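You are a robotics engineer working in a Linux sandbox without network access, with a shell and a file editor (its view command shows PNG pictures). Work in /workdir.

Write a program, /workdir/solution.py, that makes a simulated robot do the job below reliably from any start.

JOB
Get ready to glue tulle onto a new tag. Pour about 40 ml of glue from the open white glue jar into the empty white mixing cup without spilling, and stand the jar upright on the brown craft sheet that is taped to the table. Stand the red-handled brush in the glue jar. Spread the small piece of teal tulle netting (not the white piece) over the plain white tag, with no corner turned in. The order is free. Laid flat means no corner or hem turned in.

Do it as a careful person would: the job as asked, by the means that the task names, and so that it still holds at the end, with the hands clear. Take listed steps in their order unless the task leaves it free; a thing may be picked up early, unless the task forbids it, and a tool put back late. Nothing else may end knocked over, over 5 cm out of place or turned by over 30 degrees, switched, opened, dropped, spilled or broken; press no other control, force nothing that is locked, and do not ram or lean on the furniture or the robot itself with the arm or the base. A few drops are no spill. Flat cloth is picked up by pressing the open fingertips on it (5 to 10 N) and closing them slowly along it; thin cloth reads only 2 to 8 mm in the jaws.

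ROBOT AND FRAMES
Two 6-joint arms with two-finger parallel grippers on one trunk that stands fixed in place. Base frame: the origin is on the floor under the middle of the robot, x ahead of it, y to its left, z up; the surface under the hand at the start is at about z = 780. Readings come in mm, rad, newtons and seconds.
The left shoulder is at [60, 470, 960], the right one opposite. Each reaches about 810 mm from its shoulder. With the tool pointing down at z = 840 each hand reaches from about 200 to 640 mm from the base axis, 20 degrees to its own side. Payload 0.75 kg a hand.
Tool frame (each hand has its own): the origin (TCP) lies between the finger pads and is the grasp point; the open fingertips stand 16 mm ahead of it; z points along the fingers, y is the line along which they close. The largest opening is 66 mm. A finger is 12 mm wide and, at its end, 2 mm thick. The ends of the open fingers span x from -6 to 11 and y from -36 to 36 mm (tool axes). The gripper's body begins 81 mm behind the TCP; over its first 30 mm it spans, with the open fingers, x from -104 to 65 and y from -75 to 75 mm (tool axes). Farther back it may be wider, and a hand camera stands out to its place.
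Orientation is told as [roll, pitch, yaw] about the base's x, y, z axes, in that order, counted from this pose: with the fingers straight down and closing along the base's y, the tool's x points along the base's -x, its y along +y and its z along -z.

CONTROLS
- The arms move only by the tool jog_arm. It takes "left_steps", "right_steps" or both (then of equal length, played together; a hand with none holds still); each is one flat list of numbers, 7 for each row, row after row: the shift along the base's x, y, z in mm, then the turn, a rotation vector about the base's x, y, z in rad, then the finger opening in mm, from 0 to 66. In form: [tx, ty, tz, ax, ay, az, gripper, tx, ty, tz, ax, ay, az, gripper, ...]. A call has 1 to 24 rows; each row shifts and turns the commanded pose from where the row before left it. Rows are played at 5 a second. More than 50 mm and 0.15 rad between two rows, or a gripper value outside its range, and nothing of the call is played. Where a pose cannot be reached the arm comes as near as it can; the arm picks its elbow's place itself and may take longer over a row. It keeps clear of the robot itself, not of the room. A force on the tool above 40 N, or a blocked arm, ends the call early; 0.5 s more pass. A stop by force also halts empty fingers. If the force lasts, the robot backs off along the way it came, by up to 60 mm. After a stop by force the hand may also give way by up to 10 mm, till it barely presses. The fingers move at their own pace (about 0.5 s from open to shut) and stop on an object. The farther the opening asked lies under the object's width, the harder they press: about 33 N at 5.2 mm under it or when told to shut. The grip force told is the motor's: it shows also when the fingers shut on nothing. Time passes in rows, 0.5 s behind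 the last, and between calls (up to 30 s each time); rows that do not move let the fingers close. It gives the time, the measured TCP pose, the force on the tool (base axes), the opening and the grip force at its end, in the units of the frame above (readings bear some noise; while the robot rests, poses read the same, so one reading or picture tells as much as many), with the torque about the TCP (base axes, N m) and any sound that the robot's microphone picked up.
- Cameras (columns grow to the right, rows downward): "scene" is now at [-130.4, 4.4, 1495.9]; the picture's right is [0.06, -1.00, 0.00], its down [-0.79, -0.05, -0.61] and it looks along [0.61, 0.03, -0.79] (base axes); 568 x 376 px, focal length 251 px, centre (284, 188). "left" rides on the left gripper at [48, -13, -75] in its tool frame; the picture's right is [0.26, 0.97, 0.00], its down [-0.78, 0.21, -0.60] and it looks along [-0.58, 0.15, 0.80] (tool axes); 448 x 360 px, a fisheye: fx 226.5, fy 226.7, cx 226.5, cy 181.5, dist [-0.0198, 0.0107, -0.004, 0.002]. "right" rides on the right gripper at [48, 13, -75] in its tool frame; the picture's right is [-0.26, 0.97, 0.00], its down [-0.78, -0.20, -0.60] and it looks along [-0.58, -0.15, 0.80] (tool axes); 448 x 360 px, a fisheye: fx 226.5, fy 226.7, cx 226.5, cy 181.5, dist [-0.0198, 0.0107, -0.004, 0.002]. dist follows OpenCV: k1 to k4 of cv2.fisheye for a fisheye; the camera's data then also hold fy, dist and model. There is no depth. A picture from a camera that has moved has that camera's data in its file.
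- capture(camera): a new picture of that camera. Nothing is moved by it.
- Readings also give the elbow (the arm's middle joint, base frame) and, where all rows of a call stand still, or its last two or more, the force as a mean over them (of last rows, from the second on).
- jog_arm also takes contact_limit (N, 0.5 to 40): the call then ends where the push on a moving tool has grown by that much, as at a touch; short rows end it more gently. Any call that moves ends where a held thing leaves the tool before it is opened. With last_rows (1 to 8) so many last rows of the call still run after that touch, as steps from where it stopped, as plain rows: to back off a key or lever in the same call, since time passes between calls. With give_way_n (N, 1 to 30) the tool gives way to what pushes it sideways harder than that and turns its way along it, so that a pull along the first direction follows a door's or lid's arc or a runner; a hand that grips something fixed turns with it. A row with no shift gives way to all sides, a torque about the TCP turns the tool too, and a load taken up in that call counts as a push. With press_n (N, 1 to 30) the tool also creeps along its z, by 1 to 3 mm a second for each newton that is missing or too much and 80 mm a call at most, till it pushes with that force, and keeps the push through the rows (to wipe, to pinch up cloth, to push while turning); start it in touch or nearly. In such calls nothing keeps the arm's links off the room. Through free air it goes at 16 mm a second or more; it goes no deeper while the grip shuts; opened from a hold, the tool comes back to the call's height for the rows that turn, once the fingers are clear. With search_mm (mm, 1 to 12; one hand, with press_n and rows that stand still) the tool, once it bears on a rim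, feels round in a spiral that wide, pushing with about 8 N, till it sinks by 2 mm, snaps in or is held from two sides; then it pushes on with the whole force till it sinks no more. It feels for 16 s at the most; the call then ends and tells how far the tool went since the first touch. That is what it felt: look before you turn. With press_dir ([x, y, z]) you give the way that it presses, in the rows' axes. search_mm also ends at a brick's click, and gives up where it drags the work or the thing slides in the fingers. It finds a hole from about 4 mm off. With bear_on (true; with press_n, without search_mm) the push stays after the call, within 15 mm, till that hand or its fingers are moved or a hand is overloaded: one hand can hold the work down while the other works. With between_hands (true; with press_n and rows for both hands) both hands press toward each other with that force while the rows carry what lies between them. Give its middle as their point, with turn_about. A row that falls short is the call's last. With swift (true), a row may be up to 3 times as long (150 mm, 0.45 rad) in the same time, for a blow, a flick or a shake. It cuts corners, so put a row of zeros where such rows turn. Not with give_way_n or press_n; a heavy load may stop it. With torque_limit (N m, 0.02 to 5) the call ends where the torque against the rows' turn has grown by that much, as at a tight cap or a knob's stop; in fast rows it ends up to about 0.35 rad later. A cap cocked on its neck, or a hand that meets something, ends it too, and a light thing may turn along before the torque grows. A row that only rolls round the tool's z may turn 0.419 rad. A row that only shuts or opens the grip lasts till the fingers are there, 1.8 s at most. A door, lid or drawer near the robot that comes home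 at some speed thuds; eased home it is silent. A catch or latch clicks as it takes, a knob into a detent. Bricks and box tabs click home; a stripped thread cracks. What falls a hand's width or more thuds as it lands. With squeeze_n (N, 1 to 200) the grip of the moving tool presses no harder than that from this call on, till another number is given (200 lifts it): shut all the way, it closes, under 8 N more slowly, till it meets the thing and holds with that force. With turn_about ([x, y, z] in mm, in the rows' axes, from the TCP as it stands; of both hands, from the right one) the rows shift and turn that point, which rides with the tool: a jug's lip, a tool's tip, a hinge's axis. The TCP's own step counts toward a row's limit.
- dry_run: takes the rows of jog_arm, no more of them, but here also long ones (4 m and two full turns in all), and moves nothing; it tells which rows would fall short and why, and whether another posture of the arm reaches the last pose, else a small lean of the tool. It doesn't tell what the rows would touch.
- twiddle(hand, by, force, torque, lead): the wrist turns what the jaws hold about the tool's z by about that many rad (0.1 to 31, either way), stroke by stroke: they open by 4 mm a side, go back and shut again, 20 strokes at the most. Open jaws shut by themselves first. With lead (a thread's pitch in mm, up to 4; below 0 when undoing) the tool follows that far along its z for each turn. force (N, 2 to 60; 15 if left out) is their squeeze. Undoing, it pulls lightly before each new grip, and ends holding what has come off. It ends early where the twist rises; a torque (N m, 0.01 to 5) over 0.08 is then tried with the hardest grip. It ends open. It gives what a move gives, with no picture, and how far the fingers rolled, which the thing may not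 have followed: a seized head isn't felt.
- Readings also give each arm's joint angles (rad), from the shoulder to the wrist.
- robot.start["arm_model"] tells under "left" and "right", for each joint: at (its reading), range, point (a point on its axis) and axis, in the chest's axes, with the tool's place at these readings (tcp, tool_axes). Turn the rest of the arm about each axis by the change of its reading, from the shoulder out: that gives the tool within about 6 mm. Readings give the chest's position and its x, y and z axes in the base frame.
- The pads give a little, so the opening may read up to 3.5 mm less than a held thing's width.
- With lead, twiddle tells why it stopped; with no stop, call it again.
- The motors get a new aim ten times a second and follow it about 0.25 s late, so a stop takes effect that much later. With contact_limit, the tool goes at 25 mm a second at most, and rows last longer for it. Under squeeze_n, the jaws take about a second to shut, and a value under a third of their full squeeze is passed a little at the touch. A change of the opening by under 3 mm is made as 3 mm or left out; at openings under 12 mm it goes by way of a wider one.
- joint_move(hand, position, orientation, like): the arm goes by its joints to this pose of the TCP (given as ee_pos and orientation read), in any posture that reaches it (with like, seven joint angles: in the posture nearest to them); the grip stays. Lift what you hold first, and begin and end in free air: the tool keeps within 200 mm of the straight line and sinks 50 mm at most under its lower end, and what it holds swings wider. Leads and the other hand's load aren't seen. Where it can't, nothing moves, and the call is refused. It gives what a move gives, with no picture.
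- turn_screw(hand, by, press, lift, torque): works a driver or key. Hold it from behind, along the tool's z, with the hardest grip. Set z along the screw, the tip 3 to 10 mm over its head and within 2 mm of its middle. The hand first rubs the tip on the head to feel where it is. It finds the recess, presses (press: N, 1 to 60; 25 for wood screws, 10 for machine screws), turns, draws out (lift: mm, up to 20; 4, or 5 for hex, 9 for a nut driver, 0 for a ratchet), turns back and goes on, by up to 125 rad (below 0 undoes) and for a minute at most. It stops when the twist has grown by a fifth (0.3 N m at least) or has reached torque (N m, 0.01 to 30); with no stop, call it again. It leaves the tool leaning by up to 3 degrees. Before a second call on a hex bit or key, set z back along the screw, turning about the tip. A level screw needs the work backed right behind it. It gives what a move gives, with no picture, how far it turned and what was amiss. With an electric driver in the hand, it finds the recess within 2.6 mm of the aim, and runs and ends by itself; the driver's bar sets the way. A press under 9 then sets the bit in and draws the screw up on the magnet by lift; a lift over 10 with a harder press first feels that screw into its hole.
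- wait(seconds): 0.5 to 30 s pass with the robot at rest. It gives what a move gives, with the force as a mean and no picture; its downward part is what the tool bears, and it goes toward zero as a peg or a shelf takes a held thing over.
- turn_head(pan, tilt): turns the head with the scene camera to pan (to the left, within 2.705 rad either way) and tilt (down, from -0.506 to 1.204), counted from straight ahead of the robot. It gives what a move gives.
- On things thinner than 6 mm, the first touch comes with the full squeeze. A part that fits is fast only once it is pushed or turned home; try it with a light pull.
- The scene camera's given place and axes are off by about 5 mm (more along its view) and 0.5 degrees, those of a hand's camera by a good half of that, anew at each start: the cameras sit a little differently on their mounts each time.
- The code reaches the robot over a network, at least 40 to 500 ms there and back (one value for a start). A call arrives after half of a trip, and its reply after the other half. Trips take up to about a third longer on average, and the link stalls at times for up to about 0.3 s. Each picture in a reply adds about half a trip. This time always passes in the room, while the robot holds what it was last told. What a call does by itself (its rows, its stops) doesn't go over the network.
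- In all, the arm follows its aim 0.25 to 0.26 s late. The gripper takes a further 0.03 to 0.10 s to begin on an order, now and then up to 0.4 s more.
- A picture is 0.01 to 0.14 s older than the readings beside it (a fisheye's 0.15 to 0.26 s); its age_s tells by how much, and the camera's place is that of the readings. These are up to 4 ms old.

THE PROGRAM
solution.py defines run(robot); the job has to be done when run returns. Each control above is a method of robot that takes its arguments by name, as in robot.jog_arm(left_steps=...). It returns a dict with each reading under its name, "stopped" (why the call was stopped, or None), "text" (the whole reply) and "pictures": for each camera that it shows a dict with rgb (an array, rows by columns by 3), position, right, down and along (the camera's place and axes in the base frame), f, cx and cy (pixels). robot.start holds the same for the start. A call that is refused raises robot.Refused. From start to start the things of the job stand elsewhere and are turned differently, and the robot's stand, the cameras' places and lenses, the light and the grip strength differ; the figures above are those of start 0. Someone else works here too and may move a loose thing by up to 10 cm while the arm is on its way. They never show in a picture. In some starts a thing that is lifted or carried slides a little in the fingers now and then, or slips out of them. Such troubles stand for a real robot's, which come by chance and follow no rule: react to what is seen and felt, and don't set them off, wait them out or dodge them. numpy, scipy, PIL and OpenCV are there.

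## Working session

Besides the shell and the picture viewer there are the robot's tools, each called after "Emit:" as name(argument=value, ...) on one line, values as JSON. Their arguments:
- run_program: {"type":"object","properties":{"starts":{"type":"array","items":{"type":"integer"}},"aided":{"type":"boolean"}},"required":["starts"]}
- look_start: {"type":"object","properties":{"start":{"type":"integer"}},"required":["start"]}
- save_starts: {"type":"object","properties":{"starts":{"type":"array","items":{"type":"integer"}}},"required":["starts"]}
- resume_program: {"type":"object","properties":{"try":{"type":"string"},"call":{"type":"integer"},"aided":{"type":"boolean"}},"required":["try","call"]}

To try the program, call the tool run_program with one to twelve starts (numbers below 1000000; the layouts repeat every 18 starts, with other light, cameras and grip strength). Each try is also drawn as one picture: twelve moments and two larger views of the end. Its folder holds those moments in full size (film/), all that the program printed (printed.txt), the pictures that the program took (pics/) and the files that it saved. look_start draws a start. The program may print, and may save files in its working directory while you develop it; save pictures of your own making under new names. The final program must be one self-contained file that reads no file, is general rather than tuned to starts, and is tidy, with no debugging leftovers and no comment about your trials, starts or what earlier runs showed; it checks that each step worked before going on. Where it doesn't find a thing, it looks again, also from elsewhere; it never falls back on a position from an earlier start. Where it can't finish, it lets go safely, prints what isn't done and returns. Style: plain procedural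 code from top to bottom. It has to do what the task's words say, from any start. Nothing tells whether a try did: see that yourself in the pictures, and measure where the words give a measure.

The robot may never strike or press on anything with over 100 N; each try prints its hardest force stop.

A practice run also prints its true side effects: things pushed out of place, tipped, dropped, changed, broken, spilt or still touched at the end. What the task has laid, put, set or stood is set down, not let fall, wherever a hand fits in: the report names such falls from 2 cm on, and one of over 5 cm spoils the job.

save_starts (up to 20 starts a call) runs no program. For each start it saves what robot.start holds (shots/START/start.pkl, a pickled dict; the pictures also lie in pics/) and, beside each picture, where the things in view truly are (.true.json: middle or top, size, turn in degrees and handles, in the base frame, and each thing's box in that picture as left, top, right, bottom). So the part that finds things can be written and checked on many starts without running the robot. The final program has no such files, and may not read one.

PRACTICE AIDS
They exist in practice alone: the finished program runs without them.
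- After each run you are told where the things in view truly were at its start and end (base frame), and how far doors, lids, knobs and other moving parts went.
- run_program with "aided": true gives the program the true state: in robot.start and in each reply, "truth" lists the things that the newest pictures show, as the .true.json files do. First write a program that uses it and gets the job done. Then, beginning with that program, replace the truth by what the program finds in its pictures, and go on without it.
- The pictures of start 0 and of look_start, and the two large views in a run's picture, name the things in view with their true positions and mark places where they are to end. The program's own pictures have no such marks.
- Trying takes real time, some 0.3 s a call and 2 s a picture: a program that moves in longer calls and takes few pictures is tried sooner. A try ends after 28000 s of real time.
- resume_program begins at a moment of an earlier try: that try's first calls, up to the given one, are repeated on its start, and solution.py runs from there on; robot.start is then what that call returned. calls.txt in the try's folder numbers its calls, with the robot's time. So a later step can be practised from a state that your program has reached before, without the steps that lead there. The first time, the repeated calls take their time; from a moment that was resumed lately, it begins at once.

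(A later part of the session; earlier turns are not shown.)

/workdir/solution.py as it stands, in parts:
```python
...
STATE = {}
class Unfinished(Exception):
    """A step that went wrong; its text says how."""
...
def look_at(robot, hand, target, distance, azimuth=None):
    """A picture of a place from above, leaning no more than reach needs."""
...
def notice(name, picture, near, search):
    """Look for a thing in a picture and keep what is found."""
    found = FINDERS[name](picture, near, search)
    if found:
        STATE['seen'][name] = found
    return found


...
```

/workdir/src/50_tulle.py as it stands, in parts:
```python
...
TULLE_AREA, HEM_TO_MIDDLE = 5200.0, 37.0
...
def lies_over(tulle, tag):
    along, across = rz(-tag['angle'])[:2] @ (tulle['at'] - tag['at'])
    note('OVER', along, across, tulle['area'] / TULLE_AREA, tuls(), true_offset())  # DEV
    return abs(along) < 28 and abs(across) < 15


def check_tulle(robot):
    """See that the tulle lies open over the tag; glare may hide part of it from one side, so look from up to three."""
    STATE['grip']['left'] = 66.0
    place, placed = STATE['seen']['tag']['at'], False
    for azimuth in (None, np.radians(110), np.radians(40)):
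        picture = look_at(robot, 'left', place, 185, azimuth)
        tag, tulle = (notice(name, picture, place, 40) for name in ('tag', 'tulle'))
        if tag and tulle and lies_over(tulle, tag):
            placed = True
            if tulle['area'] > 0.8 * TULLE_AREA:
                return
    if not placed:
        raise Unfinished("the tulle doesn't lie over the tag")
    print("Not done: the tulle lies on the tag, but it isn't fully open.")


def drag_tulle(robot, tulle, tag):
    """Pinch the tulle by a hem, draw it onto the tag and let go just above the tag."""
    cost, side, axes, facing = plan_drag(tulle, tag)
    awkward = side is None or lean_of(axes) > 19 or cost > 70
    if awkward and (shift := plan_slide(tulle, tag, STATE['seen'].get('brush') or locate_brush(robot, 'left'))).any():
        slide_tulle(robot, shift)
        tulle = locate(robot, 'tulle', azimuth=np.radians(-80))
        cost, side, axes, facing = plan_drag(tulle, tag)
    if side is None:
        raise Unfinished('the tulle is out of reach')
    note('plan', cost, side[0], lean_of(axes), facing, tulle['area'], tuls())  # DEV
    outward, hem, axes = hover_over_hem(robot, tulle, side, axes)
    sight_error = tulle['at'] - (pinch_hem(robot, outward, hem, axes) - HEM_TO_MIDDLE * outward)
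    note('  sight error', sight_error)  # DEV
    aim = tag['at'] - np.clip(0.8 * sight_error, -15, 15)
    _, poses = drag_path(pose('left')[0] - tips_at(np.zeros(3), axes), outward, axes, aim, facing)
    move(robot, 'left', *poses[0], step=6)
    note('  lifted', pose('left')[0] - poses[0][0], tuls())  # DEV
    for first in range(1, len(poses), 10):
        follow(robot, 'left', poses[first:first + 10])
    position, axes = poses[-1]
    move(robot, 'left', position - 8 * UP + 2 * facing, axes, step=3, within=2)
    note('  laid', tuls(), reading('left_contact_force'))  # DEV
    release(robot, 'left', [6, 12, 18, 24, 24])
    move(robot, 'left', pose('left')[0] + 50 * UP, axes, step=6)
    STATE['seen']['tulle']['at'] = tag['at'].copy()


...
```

```bash
cd /workdir; python3 - <<'E'
p='src/50_tulle.py'
s=open(p).read()
old=s[s.index("    place, placed = STATE['seen']['tag']['at'], False"):s.index("def drag_tulle")]
new='''    place, placed, area = STATE['seen']['tag']['at'], False, 0.0
    for azimuth in (None, np.radians(110), np.radians(40)):
        picture = look_at(robot, 'left', place, 185, azimuth)
        tag, tulle = (notice(name, picture, place, 40) for name in ('tag', 'tulle'))
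        placed = placed or bool(tag and tulle and lies_over(tulle, tag))
        area = max(area, tulle['area'] if tulle else 0.0)
        if placed and area > 0.8 * TULLE_AREA:
            return
    if not placed:
        raise Unfinished("the tulle doesn't lie over the tag")
    print("Not done: the tulle lies on the tag, but doesn't look fully open.")


'''
open(p,'w').write(s.replace(old,new))
E
./build.sh final; python3 tools/undefined.py; grep -nE 'note\(|truth|DEV|SKIP' solution.py; cp solution.py final_v3.py; cp -r src src_v3
cat src/60_jar.py src/70_brush.py | grep -v '# DEV$'
```

```text
undefined set()
unused {'run'}
long lines 0
# ---------------------------------------------------------------- the jar

JAR_GRASP = attitude(0, np.radians(45), np.pi)
LIP = np.array([25.0, 0.0, 0.0])
GLUE, ENOUGH_GLUE, ML_PER_DEGREE, MEASURING_TILT = 40.0, 36.5, 5.0, 45.0
TILTS, LIP_BEHIND, LIP_ABOVE = (0, 15, 30, 45, 60, 75, 90), (80, 56, 28, 2, 0, 0, 0), (69, 71, 70, 64, 47, 33, 24)


def sight_crust(picture, guess, search):
    """The middle of the jar's mouth from close by, or None."""
    grey = picture['shades'][..., GREY]
    middle, share = fit_rings(picture, [(grey, MOUTH_RADIUS, 0.03)], guess, search, spread=0.2)
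    middle, clear = fit_crust(picture, on_plane(picture, middle, guess))
    return middle if share > 0.35 and clear > 0.17 else None


def grasp_jar(robot, mouth, side):
    """Take the jar by its neck, from above and aslant, so that the camera looks into its mouth.

    The fingers point to the left of the arm's line for a `side` of 1, to its right for -1.
    """
    plans = []
    for off in (70, 55, 85, 40, 100, 25, 10, -40, -70):
        azimuth = bearing('left', mouth) + side * np.radians(off)
        axes = rz(azimuth) @ JAR_GRASP
        if in_reach('left', mouth, axes, 585) and in_reach('left', mouth + 75 * UP, axes):
            plans.append((len(plans) + 3 * max(0, 20 - clearance(mouth - 5 * UP, axes, ['cup'])), azimuth, axes))
    if not plans:
        raise Unfinished('the jar is out of reach')
    _, azimuth, axes = min(plans, key=lambda plan: plan[0])
    offset = -1.5 * heading(azimuth) - 4.5 * UP
    travel(robot, 'left', mouth + offset + 75 * UP, axes)
    for height, search in ((30, 30), (0, 10), (0, 7)):
        mouth = sight_crust(look(robot, 'left'), mouth, search)
        if mouth is None:
            raise Unfinished('the jar was no longer in its place')
        if height or np.linalg.norm(pose('left')[0] - mouth - offset) > 2:
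            move(robot, 'left', mouth + offset + height * UP, axes, step=8, within=1.5)
    work_fingers(robot, 'left', [61, 56, 0, 0, 0])
    hold('left', 'jar', 48.0)
    STATE['seen']['jar']['at'] = mouth
    STATE['mouth'] = pose('left')[1].T @ (mouth - pose('left')[0])


def jar_has_slid(picture):
    """See where the jar's mouth now sits in the fingers, and tell whether too little of the neck is left in them."""
    position, axes = pose('left')
    middle, clear = fit_crust(picture, position + axes @ STATE['mouth'], axes @ JAR_GRASP.T @ UP, 8.0)
    if clear > 0.15:
        STATE['mouth'] = axes.T @ (middle - position)
    ahead, _, above = JAR_GRASP @ STATE['mouth']
    return above < -3 or ahead > 11


def carry_jar(robot, position, axes):
    """Carry the upright jar straight to a pose, low over the table and higher where it passes the cup."""
    def lifted(place, tool):
        height = np.interp(apart(place, STATE['seen']['cup']['at']), [86, 102], [72, 35])
        return np.r_[place[:2], TABLE + JAR_HEIGHT + height - (tool @ STATE['mouth'])[2]], tool

    way = [pose('left')] + line(pose('left'), (position, axes), 8.0, 0.04)
    glide(robot, 'left', [lifted(*point) for point in way] + [(position, axes)], 16.0)


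def pouring_pose(rim, azimuth, tilt):
    """The pose for a tilt (degrees): upright beside the cup at first, then with the lip low over the cup's middle."""
    jar = rz(azimuth) @ ry(np.radians(tilt))
    lip = rim + UP * np.interp(tilt, TILTS, LIP_ABOVE) - heading(azimuth) * np.interp(tilt, TILTS, LIP_BEHIND)
    return lip - jar @ LIP - jar @ JAR_GRASP @ STATE['mouth'], jar @ JAR_GRASP


def tilt_jar(robot, rim, azimuth, tilt, rest=0):
    """Tilt the jar on or back to an angle, and rest for some rows."""
    tilts = np.linspace(STATE['tilt'], tilt, 2 + int(abs(tilt - STATE['tilt']) / 3.5))[1:]
    STATE['tilt'] = tilt
    follow(robot, 'left', [pouring_pose(rim, azimuth, angle) for angle in [*tilts] + [tilt] * rest])


def watch_cup(robot, rim, search):
    """A picture from the hand with the jar, and the middle of the cup's rim in it."""
    for _ in range(3):
        picture = look(robot, 'left', 2)
        if jar_has_slid(picture):
            raise Unfinished('the jar has slid in the fingers')
        seen, clear = fit_rim(picture, rim, search)
        if clear > 0.36:
            return picture, seen
    raise Unfinished('the cup was no longer in its place')


def pour_glue(robot, side):
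    """Pour in portions, tilting a little farther each time and measuring the pool in between."""
    rim = STATE['seen']['cup']['at']
    azimuth, STATE['tilt'] = bearing('left', rim) + side * np.pi / 2, 0.0
    carry_jar(robot, *pouring_pose(rim, azimuth, 0))
    try:
        for tilt, search in ((0, 20), (22, 10), (MEASURING_TILT, 10)):
            tilt_jar(robot, rim, azimuth, tilt, 2)
            picture, seen = watch_cup(robot, rim, search)
            rim = on_plane(picture, seen, UP * np.clip(seen[2], TABLE + CUP_HEIGHT - 3, TABLE + CUP_HEIGHT + 8))
        tilt = MEASURING_TILT
        while STATE['glue'] < ENOUGH_GLUE:
            tilt += min((GLUE - 2 - STATE['glue']) / ML_PER_DEGREE + 0.2, 6.0)
            if tilt > 100:
                raise Unfinished('the jar gave too little glue')
            tilt_jar(robot, rim, azimuth, tilt, 12)
            tilt_jar(robot, rim, azimuth, MEASURING_TILT, 8)
            STATE['glue'] = np.median([measure_glue(*watch_cup(robot, rim, 8)) for _ in range(3)])
    finally:
        if 'left' in STATE['load']:
            tilt_jar(robot, rim, azimuth, 0)


def set_jar_down(robot, spot, axes):
    """Stand the held jar on a place and see that it stands there."""
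    mouth = np.r_[spot[:2], TABLE + JAR_HEIGHT]
    carry_jar(robot, mouth + 30 * UP - axes @ STATE['mouth'], axes)
    jar_has_slid(look(robot, 'left', 1))
    touch_down(robot, 'left', mouth + 4 * UP - axes @ STATE['mouth'], axes, 4)
    ease_off(robot, 'left')
    release(robot, 'left', [57, 62, 66, 66])
    mouth = pose('left')[0] + axes @ STATE['mouth']
    rise(robot, 'left')
    found = sight_crust(look(robot, 'left'), mouth, 20)
    STATE['seen']['jar'] = dict(at=mouth if found is None else found, standing=found is not None)
    if found is None:
        raise Unfinished("the jar doesn't stand where it was set down")


def pour_and_set_down(robot):
    """Take the jar, pour what the cup still lacks and stand the jar on the craft sheet."""
    if 'sheet' not in STATE:
        locate_sheet(robot)
    STATE['grip']['left'] = 66.0
    if STATE['glue'] >= ENOUGH_GLUE and on_sheet(locate(robot, 'jar')['at'], 40):
        return
    spot = locate(robot, 'bare spot', distance=280)['at']
    rim = locate(robot, 'cup')['at']
    mouth = np.r_[locate(robot, 'jar')['at'][:2], TABLE + JAR_HEIGHT]
    side = 1 if bearing('left', mouth) < bearing('left', rim) else -1
    grasp_jar(robot, mouth, side)
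    if STATE['glue'] < ENOUGH_GLUE:
        pour_glue(robot, side)
        print(f"The cup holds about {STATE['glue']:.0f} ml of glue.")
    azimuths = bearing('left', spot) + side * np.radians([50, 40, 30, 20, 10])
    choices = [rz(azimuth) @ ry(-0.04) @ JAR_GRASP for azimuth in azimuths]
    above = np.r_[spot[:2], TABLE + JAR_HEIGHT + 70]
    set_jar_down(robot, spot, next((axes for axes in choices if in_reach('left', above, axes, 585)), choices[-1]))


# ---------------------------------------------------------------- the brush

GRIP_TO_TIP, GRIP_TO_FERRULE = 128.0, 70.0
BRUSH_IN_HAND = np.array([4.0, 0.0, 11.0])


def plan_pick(hand, point, along):
    """Tool axes for taking the handle at a point, the bristles on the camera's side; None if it is too far."""
    for lean in np.radians(np.arange(0, 25, 2)):
        for way in (1, -1):
            axes = turn(way * lean * along) @ attitude(angle_of(-along), 0)
            if all(in_reach(hand, tips_at(point + up * UP, axes), axes) for up in (-5, 55)):
                return axes
    return None


def grip_point(brush):
    return np.r_[(brush['at'] + (HANDLE_LENGTH / 2 + HEAD_LENGTH - GRIP_TO_TIP) * brush['along'])[:2], TABLE]


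def locate_brush(robot, hand):
    last = STATE['seen'].get('brush')
    across = angle_of(last['along']) + np.pi / 2 if last else np.pi / 2
    toward = bearing(hand, last['at']) if last else 0.0
    return locate(robot, 'brush', hand, across if np.cos(across - toward) > 0 else across + np.pi, 240)


def handle_under(picture, point, along):
    """The point of the handle next to the planned grip, in a picture from just above it."""
    handle = red_line(picture, grid(point + 5 * UP, 110, 0.7))
    if handle is not None:
        offsets, direction = handle[0] - point, handle[1]
        aside = offsets.mean(0) - (offsets.mean(0) @ direction) * direction
        if abs(direction @ along) > 0.95 and abs(np.percentile(offsets @ along, 99.7) - GRIP_TO_FERRULE) < 22:
            return point + aside * [1, 1, 0]
    raise Unfinished('the brush was no longer in its place')


def pick_brush(robot, hand, brush):
    """Pinch the lying brush by its handle and lift it."""
    point, along = grip_point(brush), brush['along']
    axes = plan_pick(hand, point, along)
    if axes is None:
        raise Unfinished('the brush is out of reach')
    STATE['grip'][hand] = 32.0
    travel(robot, hand, tips_at(point + 55 * UP, axes), axes, floor=930.0)
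    for _ in range(2):
        point = handle_under(look(robot, hand), point, along)
        move(robot, hand, tips_at(point + 24 * UP, axes), axes, step=12, within=2)
    STATE['grip'][hand] = 24.0
    touch_down(robot, hand, tips_at(point, axes), axes, 2)
    work_fingers(robot, hand, [18] * 3 + [13] * 4 + [0] * 3, 3)
    hold(hand, 'brush', 3.0)
    rise(robot, hand, 50)


def lay_brush_down(robot, hand, position, axes):
    """Set the held brush down in a pose in which it touches the table, and draw the hand back."""
    travel(robot, hand, position + 22 * UP, axes, step=20, floor=990.0)
    touch_down(robot, hand, position, axes, 2)
    ease_off(robot, hand)
    release(robot, hand, [14, 26, 26])
    rise(robot, hand)


def pass_brush_nearer(robot):
    """The right hand lays the brush down within the left hand's reach."""
    park(robot, 'left')
    brush = locate_brush(robot, 'right')
    pick_brush(robot, 'right', brush)
    position, axes = STATE['load']['right']['taken']
    shift = np.array([0.0, max(-70 - position[1], 30), 0.0])
    lay_brush_down(robot, 'right', position + shift, axes)
    brush['at'] = brush['at'] + shift
    park(robot, 'right')


def watch_jar(robot, mouth, aside):
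    """A picture from the right hand of the jar and what is above it, and the middle of the mouth as seen in it."""
    axes = attitude(bearing('right', mouth) + aside, np.radians(46))
    views = [sighting('right', mouth + 25 * UP, distance, axes) for distance in range(250, 480, 10)]
    travel(robot, 'right', *next((view for view in views if in_reach('right', *view)), views[-1]))
    picture = look(robot, 'right')
    middle, share = fit_rings(picture, [(picture['shades'][..., GREY], MOUTH_RADIUS, 0.03)], mouth, 110, spread=0.1)
    return picture, middle if share > 0.45 else None


def brush_over(picture, mouth, down):
    """How the handle lies to the mouth in a picture, or None.

    Returns the normal of the plane through the camera and the handle, how far the mouth is off that plane,
    and how far along the brush the handle's lower end is from the mouth.
    """
    sight = unit(mouth - picture['position'])
    across = unit(np.cross(down, sight))
    handle = red_line(picture, grid(mouth - 90 * down, 130, 1.0, across, down)[:, 70:-70])
    if handle is None:
        return None
    cells, along = handle
    along = along * np.sign(along @ down)
    normal = unit(np.cross(along, cells.mean(0) - picture['position']))
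    return normal, normal @ (mouth - picture['position']), -np.percentile((cells - mouth) @ along, 99.7), along


def insert_brush(robot):
    """Line the brush up with the jar's mouth under the right hand's eye, lower it to the bottom and let go."""
    mouth = np.r_[STATE['seen']['jar']['at'][:2], TABLE + JAR_HEIGHT + 5]
    azimuth = bearing('left', mouth) - np.radians(30)
    axes = attitude(azimuth, np.radians(72))
    down = axes[:, 0]
    position = mouth - (GRIP_TO_TIP + 30) * down - axes @ BRUSH_IN_HAND
    waiting = np.r_[(mouth - 130 * heading(bearing('left', mouth)))[:2], 1030.0], attitude(azimuth, 0.4)
    travel(robot, 'left', *waiting, step=28, floor=990.0)
    move(robot, 'left', position + 20 * UP, axes)
    asides = [-0.26, 0.26]
    for _ in range(5):
        move(robot, 'left', position, axes, within=2)
        asides, sights = asides[::-1], []
        for aside in asides:
            picture, seen = watch_jar(robot, mouth, aside)
            sights.append(None if seen is None else brush_over(picture, seen, down))
        if None in sights:
            STATE['seen']['jar']['standing'] = False
            raise Unfinished("the brush wasn't seen over the jar")
        shift = np.linalg.solve([sights[0][0], sights[1][0], down], [sights[0][1], sights[1][1], 0.0])
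        gap = np.mean([sight[2] for sight in sights]) - HEAD_LENGTH
        position = pose('left')[0] + shift
        if np.linalg.norm(shift) < 5:
            break
    else:
        raise Unfinished("the brush couldn't be lined up with the jar")
    STATE['seen']['brush']['over jar'] = True
    move(robot, 'left', position + (gap + 80) * down, axes, step=7, within=2.5)
    if (pose('left')[0] - position) @ down < gap + 45:
        move(robot, 'left', position, axes, step=10)
        raise Unfinished("the brush didn't go into the jar")
    release(robot, 'left', [14, 22, 40, 40])
    move(robot, 'left', pose('left')[0] - 75 * axes[:, 2], axes, step=10)
    rise(robot, 'left', 50)
    move(robot, 'left', *waiting)


def brush_is_in_jar(robot):
    """Whether the handle, pink with glue by now, crosses the jar's mouth in one of a few views."""
    for aside in (0.0, 0.26, -0.26):
        picture, mouth = watch_jar(robot, STATE['seen']['jar']['at'], aside)
        if mouth is not None:
            points = grid(mouth, 30, 1.0)
            green = smooth(sample(picture, points)[..., GREEN], 2)[np.linalg.norm(points - mouth, axis=2) < 22]
            if np.nanmedian(green) - np.nanpercentile(green, 3) > 0.033:
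                return True
    return False


def stand_brush(robot):
    STATE['grip']['left'] = 66.0
    if not STATE['seen'].get('jar', {}).get('standing'):
        locate(robot, 'jar')['standing'] = True
    if STATE['seen'].get('brush', {}).get('over jar') and brush_is_in_jar(robot):
        return
    park(robot, 'right')
    brush = locate_brush(robot, 'left')
    if plan_pick('left', grip_point(brush), brush['along']) is None:
        pass_brush_nearer(robot)
        brush = locate_brush(robot, 'left')
    pick_brush(robot, 'left', brush)
    insert_brush(robot)
    if not brush_is_in_jar(robot):
        raise Unfinished("the brush doesn't stand in the jar")
```

Emit:
run_program(starts=[2016,2017,2018,2019,2020,2021,2022,2023,2024,2025,2026,2027])

```text
start 2016: the program ran to its end; ended at 290 s after 168 calls; force stops 0; side effects: none; picture: runs/036_start2016/film.png
truly, at the start (base frame, mm): glue jar middle [492.0, 261.0, 822.0], turned 80.0 degrees; mixing cup middle [362.0, 340.0, 805.0], turned 40.0 degrees; craft sheet top [740.0, 120.0, 780.0], turned -90.0 degrees; glue brush middle [338.0, -5.0, 785.0], turned -90.0 degrees; tulle piece middle [490.0, -1.0, 783.0], its own corners [[450.0, 30.0, 780.0], [461.0, -42.0, 781.0], [530.0, -34.0, 781.0], [518.0, 41.0, 782.0]], 99% lying open; white chipboard tag top [370.0, 116.0, 781.0], turned -138.0 degrees; white chipboard tag middle [370.0, 116.0, 781.0], turned -138.0 degrees; brown chipboard tag middle [650.0, 480.0, 781.0], turned -87.0 degrees; tulle piece middle [688.0, 341.0, 783.0], its own corners [[625.0, 386.0, 781.0], [628.0, 288.0, 781.0], [750.0, 288.0, 781.0], [747.0, 395.0, 782.0]], 92% lying open
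truly, at the end (base frame, mm): glue jar middle [645.0, 234.0, 823.0], turned 66.0 degrees; mixing cup middle [362.0, 340.0, 805.0], turned 40.0 degrees; craft sheet top [740.0, 120.0, 780.0], turned -90.0 degrees; glue brush middle [660.0, 221.0, 866.0], turned 31.0 degrees; tulle piece middle [374.0, 110.0, 785.0], its own corners [[325.0, 97.0, 785.0], [385.0, 61.0, 782.0], [425.0, 119.0, 783.0], [359.0, 158.0, 786.0]], 98% lying open; white chipboard tag top [370.0, 116.0, 781.0], turned -138.0 degrees; heat tool middle [647.0, -429.0, 805.0], turned -65.0 degrees
The cup holds about 41 ml of glue.

start 2017: the program ran to its end; ended at 338 s after 184 calls; force stops 0; side effects: none; picture: runs/036_start2017/film.png
truly, at the start (base frame, mm): glue jar middle [459.0, 446.0, 822.0], turned -43.0 degrees; mixing cup middle [308.0, 271.0, 805.0], turned -146.0 degrees; craft sheet top [690.0, 70.0, 780.0], turned -90.0 degrees; glue brush middle [288.0, -55.0, 785.0], turned -90.0 degrees; tulle piece middle [440.0, -51.0, 783.0], its own corners [[400.0, -20.0, 780.0], [411.0, -92.0, 781.0], [480.0, -84.0, 781.0], [468.0, -9.0, 782.0]], 99% lying open; white chipboard tag top [448.0, 129.0, 781.0], turned -145.0 degrees; heat tool switch middle [602.0, -490.0, 834.0], slid to 0.0 (shut 0.0, open 10.0); heat tool middle [597.0, -479.0, 805.0], turned -65.0 degrees; sponge middle [715.0, -480.0, 796.0]; paper towel middle [639.0, -199.0, 782.0], its own corners [[611.0, -116.0, 782.0], [561.0, -238.0, 781.0], [668.0, -282.0, 780.0], [718.0, -160.0, 781.0]], 100% lying open
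truly, at the end (base frame, mm): glue jar middle [605.0, 188.0, 823.0], turned -49.0 degrees; mixing cup middle [308.0, 271.0, 805.0], turned -146.0 degrees; craft sheet top [690.0, 70.0, 780.0], turned -90.0 degrees; glue brush middle [612.0, 171.0, 865.0], turned 24.0 degrees; tulle piece middle [447.0, 124.0, 784.0], its own corners [[400.0, 145.0, 782.0], [427.0, 79.0, 782.0], [493.0, 101.0, 783.0], [464.0, 172.0, 786.0]], 99% lying open; white chipboard tag top [448.0, 129.0, 781.0], turned -145.0 degrees; heat tool middle [597.0, -479.0, 805.0], turned -65.0 degrees; grey chipboard tag middle [600.0, 630.0, 781.0], turned -88.0 degrees; brown chipboard tag middle [600.0, 430.0, 781.0], turned -87.0 degrees
truly, parts that move: heat tool switch slides from 0 (shut) to 10 (open) mm: 0 at the start, 0 to 0 on the way, 0 at the end
The cup holds about 39 ml of glue.

start 2018: the program ran to its end; ended at 303 s after 157 calls; force stops 0; side effects: none; picture: runs/036_start2018/film.png
truly, at the start (base frame, mm): glue jar middle [502.0, 291.0, 822.0], turned -167.0 degrees; mixing cup middle [491.0, 174.0, 805.0], turned 109.0 degrees; craft sheet top [740.0, 70.0, 780.0], turned -90.0 degrees; glue brush middle [338.0, -55.0, 785.0], turned -90.0 degrees; tulle piece middle [490.0, -51.0, 783.0], its own corners [[450.0, -20.0, 780.0], [461.0, -92.0, 781.0], [530.0, -84.0, 781.0], [518.0, -9.0, 782.0]], 99% lying open; white chipboard tag top [451.0, 74.0, 781.0], turned -76.0 degrees; white chipboard tag middle [451.0, 74.0, 781.0], turned -76.0 degrees; tulle piece middle [688.0, 291.0, 783.0], its own corners [[625.0, 336.0, 781.0], [628.0, 239.0, 781.0], [750.0, 238.0, 781.0], [747.0, 345.0, 782.0]], 92% lying open
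truly, at the end (base frame, mm): glue jar middle [652.0, 165.0, 823.0], turned -139.0 degrees; mixing cup middle [491.0, 174.0, 805.0], turned 109.0 degrees; craft sheet top [740.0, 70.0, 780.0], turned -90.0 degrees; glue brush middle [652.0, 145.0, 866.0], turned 20.0 degrees; tulle piece middle [451.0, 68.0, 784.0], its own corners [[413.0, 98.0, 793.0], [423.0, 26.0, 780.0], [491.0, 37.0, 782.0], [476.0, 112.0, 783.0]], 97% lying open; white chipboard tag top [451.0, 74.0, 781.0], turned -76.0 degrees; heat tool middle [647.0, -479.0, 805.0], turned -65.0 degrees
truly, parts that move: heat tool switch slides from 0 (shut) to 10 (open) mm: 0 at the start, 0 to 0 on the way, 0 at the end
The cup holds about 42 ml of glue.

start 2019: the program ran to its end; ended at 354 s after 192 calls; force stops 0; side effects: none; picture: runs/036_start2019/film.png
truly, at the start (base frame, mm): glue jar middle [483.0, 422.0, 822.0], turned -56.0 degrees; mixing cup middle [300.0, 343.0, 805.0], turned -153.0 degrees; craft sheet top [690.0, -30.0, 780.0], turned -90.0 degrees; glue brush middle [288.0, -155.0, 785.0], turned -90.0 degrees; tulle piece middle [440.0, -151.0, 783.0], its own corners [[400.0, -120.0, 780.0], [411.0, -192.0, 781.0], [480.0, -184.0, 781.0], [468.0, -109.0, 782.0]], 99% lying open; white chipboard tag top [353.0, 182.0, 781.0], turned 12.0 degrees; white chipboard tag middle [353.0, 182.0, 781.0], turned 12.0 degrees; brown chipboard tag middle [600.0, 330.0, 781.0], turned -87.0 degrees; grey chipboard tag middle [600.0, 530.0, 781.0], turned -88.0 degrees; tulle piece middle [638.0, 191.0, 783.0], its own corners [[575.0, 236.0, 781.0], [578.0, 138.0, 781.0], [700.0, 138.0, 781.0], [697.0, 245.0, 782.0]], 92% lying open; thanks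 stamp middle [740.0, 425.0, 793.0], turned -93.0 degrees; dream stamp middle [750.0, 335.0, 793.0], turned -84.0 degrees; embosser lever middle [668.0, 720.0, 862.0], turned to -28.0 degrees (shut -28.0, open 0.0)
truly, at the end (base frame, mm): glue jar middle [582.0, 73.0, 823.0], turned -65.0 degrees; mixing cup middle [300.0, 343.0, 805.0], turned -153.0 degrees; craft sheet top [690.0, -30.0, 780.0], turned -90.0 degrees; glue brush middle [590.0, 55.0, 866.0], turned 5.0 degrees; tulle piece middle [353.0, 180.0, 785.0], its own corners [[312.0, 210.0, 786.0], [325.0, 140.0, 782.0], [394.0, 148.0, 783.0], [378.0, 222.0, 791.0]], 97% lying open; white chipboard tag top [353.0, 182.0, 781.0], turned 12.0 degrees; heat tool middle [597.0, -579.0, 805.0], turned -65.0 degrees; grey chipboard tag middle [600.0, 530.0, 781.0], turned -88.0 degrees
truly, parts that move: embosser lever turns from -28 (shut) to 0 (open) degrees: -28 at the start, -28 to -28 on the way, -28 at the end; heat tool switch slides from 0 (shut) to 10 (open) mm: 0 at the start, 0 to 0 on the way, 0 at the end
The cup holds about 37 ml of glue.

start 2020: the program ran to its end; ended at 341 s after 227 calls; force stops 0; side effects: none; picture: runs/036_start2020/film.png
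truly, at the start (base frame, mm): glue jar middle [504.0, 298.0, 822.0], turned 94.0 degrees; mixing cup middle [361.0, 402.0, 805.0], turned -118.0 degrees; craft sheet top [740.0, 70.0, 780.0], turned -90.0 degrees; glue brush middle [338.0, -55.0, 785.0], turned -90.0 degrees; tulle piece middle [490.0, -51.0, 783.0], its own corners [[450.0, -20.0, 780.0], [461.0, -92.0, 781.0], [530.0, -84.0, 781.0], [518.0, -9.0, 782.0]], 99% lying open; white chipboard tag top [472.0, 180.0, 781.0], turned 93.0 degrees; heat tool middle [647.0, -479.0, 805.0], turned -65.0 degrees; white chipboard tag middle [472.0, 180.0, 781.0], turned 93.0 degrees; sponge middle [765.0, -480.0, 796.0]
truly, at the end (base frame, mm): glue jar middle [628.0, 172.0, 823.0], turned 68.0 degrees; mixing cup middle [361.0, 402.0, 805.0], turned -118.0 degrees; craft sheet top [740.0, 70.0, 780.0], turned -90.0 degrees; glue brush middle [637.0, 155.0, 865.0], turned 30.0 degrees; tulle piece middle [472.0, 177.0, 784.0], its own corners [[425.0, 196.0, 782.0], [453.0, 131.0, 782.0], [518.0, 155.0, 783.0], [488.0, 225.0, 786.0]], 98% lying open; white chipboard tag top [472.0, 180.0, 781.0], turned 93.0 degrees; heat tool middle [647.0, -479.0, 805.0], turned -65.0 degrees
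The cup holds about 40 ml of glue.

start 2021: the program ran to its end; ended at 294 s after 192 calls; force stops 0; side effects: none; picture: runs/036_start2021/film.png
truly, at the start (base frame, mm): glue jar middle [394.0, 213.0, 822.0], turned -102.0 degrees; mixing cup middle [351.0, 367.0, 805.0], turned 166.0 degrees; craft sheet top [740.0, 120.0, 780.0], turned -90.0 degrees; glue brush middle [338.0, -5.0, 785.0], turned -90.0 degrees; tulle piece middle [490.0, -1.0, 783.0], its own corners [[450.0, 30.0, 780.0], [461.0, -42.0, 781.0], [530.0, -34.0, 781.0], [518.0, 41.0, 782.0]], 99% lying open; white chipboard tag top [345.0, 95.0, 781.0], turned 15.0 degrees; white chipboard tag middle [345.0, 95.0, 781.0], turned 15.0 degrees
truly, at the end (base frame, mm): glue jar middle [649.0, 230.0, 823.0], turned -108.0 degrees; mixing cup middle [351.0, 367.0, 805.0], turned 166.0 degrees; craft sheet top [740.0, 120.0, 780.0], turned -90.0 degrees; glue brush middle [659.0, 214.0, 865.0], turned 39.0 degrees; tulle piece middle [347.0, 93.0, 784.0], its own corners [[310.0, 58.0, 785.0], [383.0, 57.0, 782.0], [387.0, 126.0, 783.0], [309.0, 127.0, 785.0]], 100% lying open; white chipboard tag top [345.0, 95.0, 781.0], turned 15.0 degrees; heat tool middle [647.0, -429.0, 805.0], turned -65.0 degrees
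The cup holds about 44 ml of glue.

start 2022: the program ran to its end; ended at 276 s after 170 calls; force stops 0; side effects: none; picture: runs/036_start2022/film.png
truly, at the start (base frame, mm): glue jar middle [405.0, 181.0, 822.0], turned -79.0 degrees; mixing cup middle [359.0, 297.0, 805.0], turned 107.0 degrees; craft sheet top [690.0, 70.0, 780.0], turned -90.0 degrees; glue brush middle [288.0, -55.0, 785.0], turned -90.0 degrees; tulle piece middle [440.0, -51.0, 783.0], its own corners [[400.0, -20.0, 780.0], [411.0, -92.0, 781.0], [480.0, -84.0, 781.0], [468.0, -9.0, 782.0]], 99% lying open; white chipboard tag top [377.0, 74.0, 781.0], turned -86.0 degrees; white chipboard tag middle [377.0, 74.0, 781.0], turned -86.0 degrees; tulle piece middle [638.0, 291.0, 783.0], its own corners [[575.0, 336.0, 781.0], [578.0, 239.0, 781.0], [700.0, 238.0, 781.0], [697.0, 345.0, 782.0]], 92% lying open; brown chipboard tag middle [600.0, 430.0, 781.0], turned -87.0 degrees
truly, at the end (base frame, mm): glue jar middle [575.0, 175.0, 823.0], turned -85.0 degrees; mixing cup middle [359.0, 297.0, 805.0], turned 107.0 degrees; craft sheet top [690.0, 70.0, 780.0], turned -90.0 degrees; glue brush middle [586.0, 160.0, 865.0], turned 29.0 degrees; tulle piece middle [381.0, 70.0, 784.0], its own corners [[336.0, 93.0, 782.0], [363.0, 24.0, 781.0], [428.0, 49.0, 783.0], [395.0, 118.0, 786.0]], 98% lying open; white chipboard tag top [377.0, 74.0, 781.0], turned -86.0 degrees; heat tool middle [597.0, -479.0, 805.0], turned -65.0 degrees; grey chipboard tag middle [600.0, 630.0, 781.0], turned -88.0 degrees; brown chipboard tag middle [600.0, 430.0, 781.0], turned -87.0 degrees
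The cup holds about 41 ml of glue.

start 2023: the program ran to its end; ended at 278 s after 145 calls; force stops 0; side effects: none; picture: runs/036_start2023/film.png
truly, at the start (base frame, mm): glue jar middle [437.0, 342.0, 822.0], turned 111.0 degrees; mixing cup middle [314.0, 261.0, 805.0], turned -131.0 degrees; craft sheet top [690.0, 70.0, 780.0], turned -90.0 degrees; glue brush middle [288.0, -55.0, 785.0], turned -90.0 degrees; tulle piece middle [440.0, -51.0, 783.0], its own corners [[400.0, -20.0, 780.0], [411.0, -92.0, 781.0], [480.0, -84.0, 781.0], [468.0, -9.0, 782.0]], 99% lying open; white chipboard tag top [464.0, 196.0, 782.0], turned -22.0 degrees; white chipboard tag middle [464.0, 196.0, 781.0], turned -22.0 degrees; brown chipboard tag middle [600.0, 430.0, 781.0], turned -87.0 degrees; tulle piece middle [638.0, 291.0, 783.0], its own corners [[575.0, 336.0, 781.0], [578.0, 239.0, 781.0], [700.0, 238.0, 781.0], [697.0, 345.0, 782.0]], 92% lying open; grey chipboard tag middle [600.0, 630.0, 781.0], turned -88.0 degrees
truly, at the end (base frame, mm): glue jar middle [587.0, 181.0, 823.0], turned 120.0 degrees; mixing cup middle [314.0, 261.0, 805.0], turned -131.0 degrees; craft sheet top [690.0, 70.0, 780.0], turned -90.0 degrees; glue brush middle [601.0, 169.0, 866.0], turned 22.0 degrees; tulle piece middle [461.0, 194.0, 784.0], its own corners [[430.0, 234.0, 782.0], [422.0, 163.0, 782.0], [491.0, 152.0, 783.0], [499.0, 228.0, 787.0]], 100% lying open; white chipboard tag top [464.0, 196.0, 782.0], turned -22.0 degrees; heat tool middle [597.0, -479.0, 805.0], turned -65.0 degrees; grey chipboard tag middle [600.0, 630.0, 781.0], turned -88.0 degrees; brown chipboard tag middle [600.0, 430.0, 781.0], turned -87.0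 degrees
truly, parts that move: heat tool switch slides from 0 (shut) to 10 (open) mm: 0 at the start, 0 to 0 on the way, 0 at the end
The cup holds about 42 ml of glue.

start 2024: the program ran to its end; ended at 310 s after 139 calls; force stops 0; side effects: none; picture: runs/036_start2024/film.png
truly, at the start (base frame, mm): glue jar middle [487.0, 345.0, 822.0], turned 70.0 degrees; mixing cup middle [320.0, 322.0, 805.0], turned -117.0 degrees; craft sheet top [740.0, 120.0, 780.0], turned -90.0 degrees; glue brush middle [338.0, -5.0, 785.0], turned -90.0 degrees; tulle piece middle [490.0, -1.0, 783.0], its own corners [[450.0, 30.0, 780.0], [461.0, -42.0, 781.0], [530.0, -34.0, 781.0], [518.0, 41.0, 782.0]], 99% lying open; white chipboard tag top [419.0, 120.0, 781.0], turned -44.0 degrees; heat tool middle [647.0, -429.0, 805.0], turned -65.0 degrees; white chipboard tag middle [419.0, 120.0, 781.0], turned -44.0 degrees; brown chipboard tag middle [650.0, 480.0, 781.0], turned -87.0 degrees; tulle piece middle [688.0, 341.0, 783.0], its own corners [[625.0, 386.0, 781.0], [628.0, 289.0, 781.0], [750.0, 288.0, 781.0], [747.0, 395.0, 782.0]], 92% lying open; sponge middle [765.0, -430.0, 796.0]
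truly, at the end (base frame, mm): glue jar middle [618.0, 224.0, 823.0], turned 84.0 degrees; mixing cup middle [320.0, 322.0, 805.0], turned -117.0 degrees; craft sheet top [740.0, 120.0, 780.0], turned -90.0 degrees; glue brush middle [625.0, 206.0, 865.0], turned 30.0 degrees; tulle piece middle [415.0, 115.0, 786.0], its own corners [[369.0, 137.0, 788.0], [397.0, 68.0, 782.0], [461.0, 95.0, 781.0], [434.0, 156.0, 793.0]], 92% lying open; white chipboard tag top [419.0, 120.0, 781.0], turned -44.0 degrees; heat tool middle [647.0, -429.0, 805.0], turned -65.0 degrees
truly, parts that move: heat tool switch slides from 0 (shut) to 10 (open) mm: 0 at the start, 0 to 0 on the way, 0 at the end
The cup holds about 41 ml of glue.

start 2025: the program ran to its end; ended at 397 s after 272 calls; force stops 0; side effects: none; picture: runs/036_start2025/film.png
truly, at the start (base frame, mm): glue jar middle [499.0, 396.0, 822.0], turned -91.0 degrees; mixing cup middle [348.0, 353.0, 805.0], turned -27.0 degrees; craft sheet top [740.0, 70.0, 780.0], turned -90.0 degrees; glue brush middle [338.0, -55.0, 785.0], turned -90.0 degrees; tulle piece middle [490.0, -51.0, 783.0], its own corners [[450.0, -20.0, 780.0], [461.0, -92.0, 781.0], [530.0, -84.0, 781.0], [518.0, -9.0, 782.0]], 99% lying open; white chipboard tag top [455.0, 140.0, 781.0], turned -141.0 degrees; heat tool middle [647.0, -479.0, 805.0], turned -65.0 degrees; sponge middle [765.0, -480.0, 796.0]
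truly, at the end (base frame, mm): glue jar middle [612.0, 169.0, 823.0], turned -81.0 degrees; mixing cup middle [347.0, 350.0, 805.0], turned -27.0 degrees; craft sheet top [740.0, 70.0, 780.0], turned -90.0 degrees; glue brush middle [621.0, 152.0, 866.0], turned 26.0 degrees; tulle piece middle [454.0, 139.0, 785.0], its own corners [[410.0, 159.0, 792.0], [434.0, 93.0, 782.0], [500.0, 116.0, 784.0], [472.0, 187.0, 786.0]], 97% lying open; white chipboard tag top [455.0, 140.0, 781.0], turned -141.0 degrees; heat tool middle [647.0, -479.0, 805.0], turned -65.0 degrees
truly, parts that move: heat tool switch slides from 0 (shut) to 10 (open) mm: 0 at the start, 0 to 0 on the way, 0 at the end
The cup holds about 39 ml of glue.

start 2026: the program ran to its end; ended at 334 s after 148 calls; force stops 0; side effects: none; picture: runs/036_start2026/film.png
truly, at the start (base frame, mm): glue jar middle [419.0, 249.0, 822.0], turned 84.0 degrees; mixing cup middle [309.0, 356.0, 805.0], turned -153.0 degrees; craft sheet top [690.0, 70.0, 780.0], turned -90.0 degrees; glue brush middle [288.0, -55.0, 785.0], turned -90.0 degrees; tulle piece middle [440.0, -51.0, 783.0], its own corners [[400.0, -20.0, 780.0], [411.0, -92.0, 781.0], [480.0, -84.0, 781.0], [468.0, -9.0, 782.0]], 99% lying open; white chipboard tag top [433.0, 109.0, 781.0], turned 47.0 degrees; white chipboard tag middle [433.0, 109.0, 781.0], turned 47.0 degrees
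truly, at the end (base frame, mm): glue jar middle [582.0, 179.0, 823.0], turned 67.0 degrees; mixing cup middle [309.0, 356.0, 805.0], turned -153.0 degrees; craft sheet top [690.0, 70.0, 780.0], turned -90.0 degrees; glue brush middle [586.0, 161.0, 866.0], turned 20.0 degrees; tulle piece middle [429.0, 110.0, 784.0], its own corners [[419.0, 159.0, 782.0], [380.0, 98.0, 782.0], [438.0, 59.0, 783.0], [477.0, 125.0, 786.0]], 99% lying open; white chipboard tag top [433.0, 109.0, 781.0], turned 47.0 degrees; heat tool middle [597.0, -479.0, 805.0], turned -65.0 degrees; grey chipboard tag middle [600.0, 630.0, 781.0], turned -88.0 degrees; brown chipboard tag middle [600.0, 430.0, 781.0], turned -87.0 degrees
The cup holds about 41 ml of glue.

start 2027: the program ran to its end; ended at 322 s after 151 calls; force stops 0; side effects: none; picture: runs/036_start2027/film.png
truly, at the start (base frame, mm): glue jar middle [423.0, 470.0, 822.0], turned 128.0 degrees; mixing cup middle [271.0, 485.0, 805.0], turned -111.0 degrees; craft sheet top [690.0, -30.0, 780.0], turned -90.0 degrees; glue brush middle [288.0, -155.0, 785.0], turned -90.0 degrees; tulle piece middle [440.0, -151.0, 783.0], its own corners [[400.0, -120.0, 780.0], [411.0, -192.0, 781.0], [480.0, -184.0, 781.0], [468.0, -109.0, 782.0]], 99% lying open; white chipboard tag top [352.0, 313.0, 781.0], turned 139.0 degrees; heat tool middle [597.0, -579.0, 805.0], turned -65.0 degrees; white chipboard tag middle [352.0, 313.0, 781.0], turned 139.0 degrees; paper towel middle [639.0, -299.0, 782.0], its own corners [[611.0, -216.0, 782.0], [561.0, -338.0, 781.0], [668.0, -382.0, 780.0], [718.0, -260.0, 781.0]], 100% lying open; sponge middle [715.0, -580.0, 796.0]; brown chipboard tag middle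 [600.0, 330.0, 781.0], turned -87.0 degrees; grey chipboard tag middle [600.0, 530.0, 781.0], turned -88.0 degrees
truly, at the end (base frame, mm): glue jar middle [576.0, 72.0, 823.0], turned 69.0 degrees; mixing cup middle [271.0, 485.0, 805.0], turned -111.0 degrees; craft sheet top [690.0, -30.0, 780.0], turned -90.0 degrees; glue brush middle [579.0, 53.0, 866.0], turned 0.0 degrees; tulle piece middle [351.0, 309.0, 784.0], its own corners [[333.0, 356.0, 783.0], [304.0, 291.0, 782.0], [365.0, 259.0, 783.0], [397.0, 329.0, 787.0]], 100% lying open; white chipboard tag top [352.0, 313.0, 781.0], turned 139.0 degrees; white chipboard tag middle [352.0, 313.0, 781.0], turned 139.0 degrees; heat tool middle [597.0, -579.0, 805.0], turned -65.0 degrees; grey chipboard tag middle [600.0, 530.0, 781.0], turned -88.0 degrees
truly, parts that move: embosser lever turns from -28 (shut) to 0 (open) degrees: -28 at the start, -28 to -28 on the way, -28 at the end
The cup holds about 45 ml of glue.
```

```bash
cd /workdir; cat tools/lasttulle.py; python3 tools/lasttulle.py 036_start2024,419,120 036_start2018,451,74 036_start2025,455,140 036_start2019,353,182; for s in 2025 2020 2019 2021; do echo == $s; awk '{print $2,$3,$4}' runs/036_start$s/calls.txt | head -3; grep -c capture runs/036_start$s/calls.txt; grep -c jog runs/036_start$s/calls.txt; done; head -5 runs/036_start2025/calls.txt | cut -c1-200
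```

```text
import sys, glob, json, numpy as np, cv2
from PIL import Image
exec(open('/workdir/solution.py').read())
tiles = []
for spec in sys.argv[1:]:
    d, x, y = spec.split(','); c = np.array([float(x), float(y), 783.])
    fs = sorted(glob.glob(f'/workdir/runs/{d}/pics/*.png'))
    k = max(i for i, f in enumerate(fs) if f.endswith('scene.png'))
    picks = [fs[k - 1]]
    for f in fs[k + 1:]:
        p = json.load(open(f[:-4] + '.json'))
        for n in ('position', 'right', 'down', 'along'): p[n] = np.array(p[n])
        px = project(p, c)
        if 50 < px[0] < 400 and 40 < px[1] < 130 and np.linalg.norm(p['position'] - c) < 330: picks.append(f)
    for f in (picks + [picks[-1]] * 4)[:1] + (picks[1:][::max(1, len(picks) // 3)] + [picks[-1]] * 3)[:3]:
        p = json.load(open(f[:-4] + '.json'))
        for n in ('position', 'right', 'down', 'along'): p[n] = np.array(p[n])
        px = project(p, c); r = 75 * 226 / np.linalg.norm(p['position'] - c)
        im = cv2.getRectSubPix(cv2.imread(f), (int(2 * r), int(2 * r)), tuple(map(float, px)))
        im = cv2.resize(im, (300, 300), interpolation=cv2.INTER_CUBIC)
        cv2.putText(im, d[4:] + ' ' + f.split('/')[-1][:-4], (3, 14), 0, 0.5, (0, 0, 255), 1); tiles.append(im)
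cv2.imwrite('/workdir/view/a.png', np.vstack([np.hstack(tiles[i:i + 4]) for i in range(0, len(tiles), 4)]))
== 2025
1.8 s jog_arm
4.4 s jog_arm
4.6 s capture
137
134
== 2020
1.8 s jog_arm
3.7 s jog_arm
3.8 s capture
90
136
== 2019
5.3 s jog_arm
7.1 s jog_arm
7.2 s capture
59
132
== 2021
5.4 s jog_arm
8.1 s jog_arm
8.2 s capture
98
93
1 1.8 s jog_arm
2 4.4 s jog_arm
3 4.6 s capture
4 4.8 s capture
5 5.0 s capture
```

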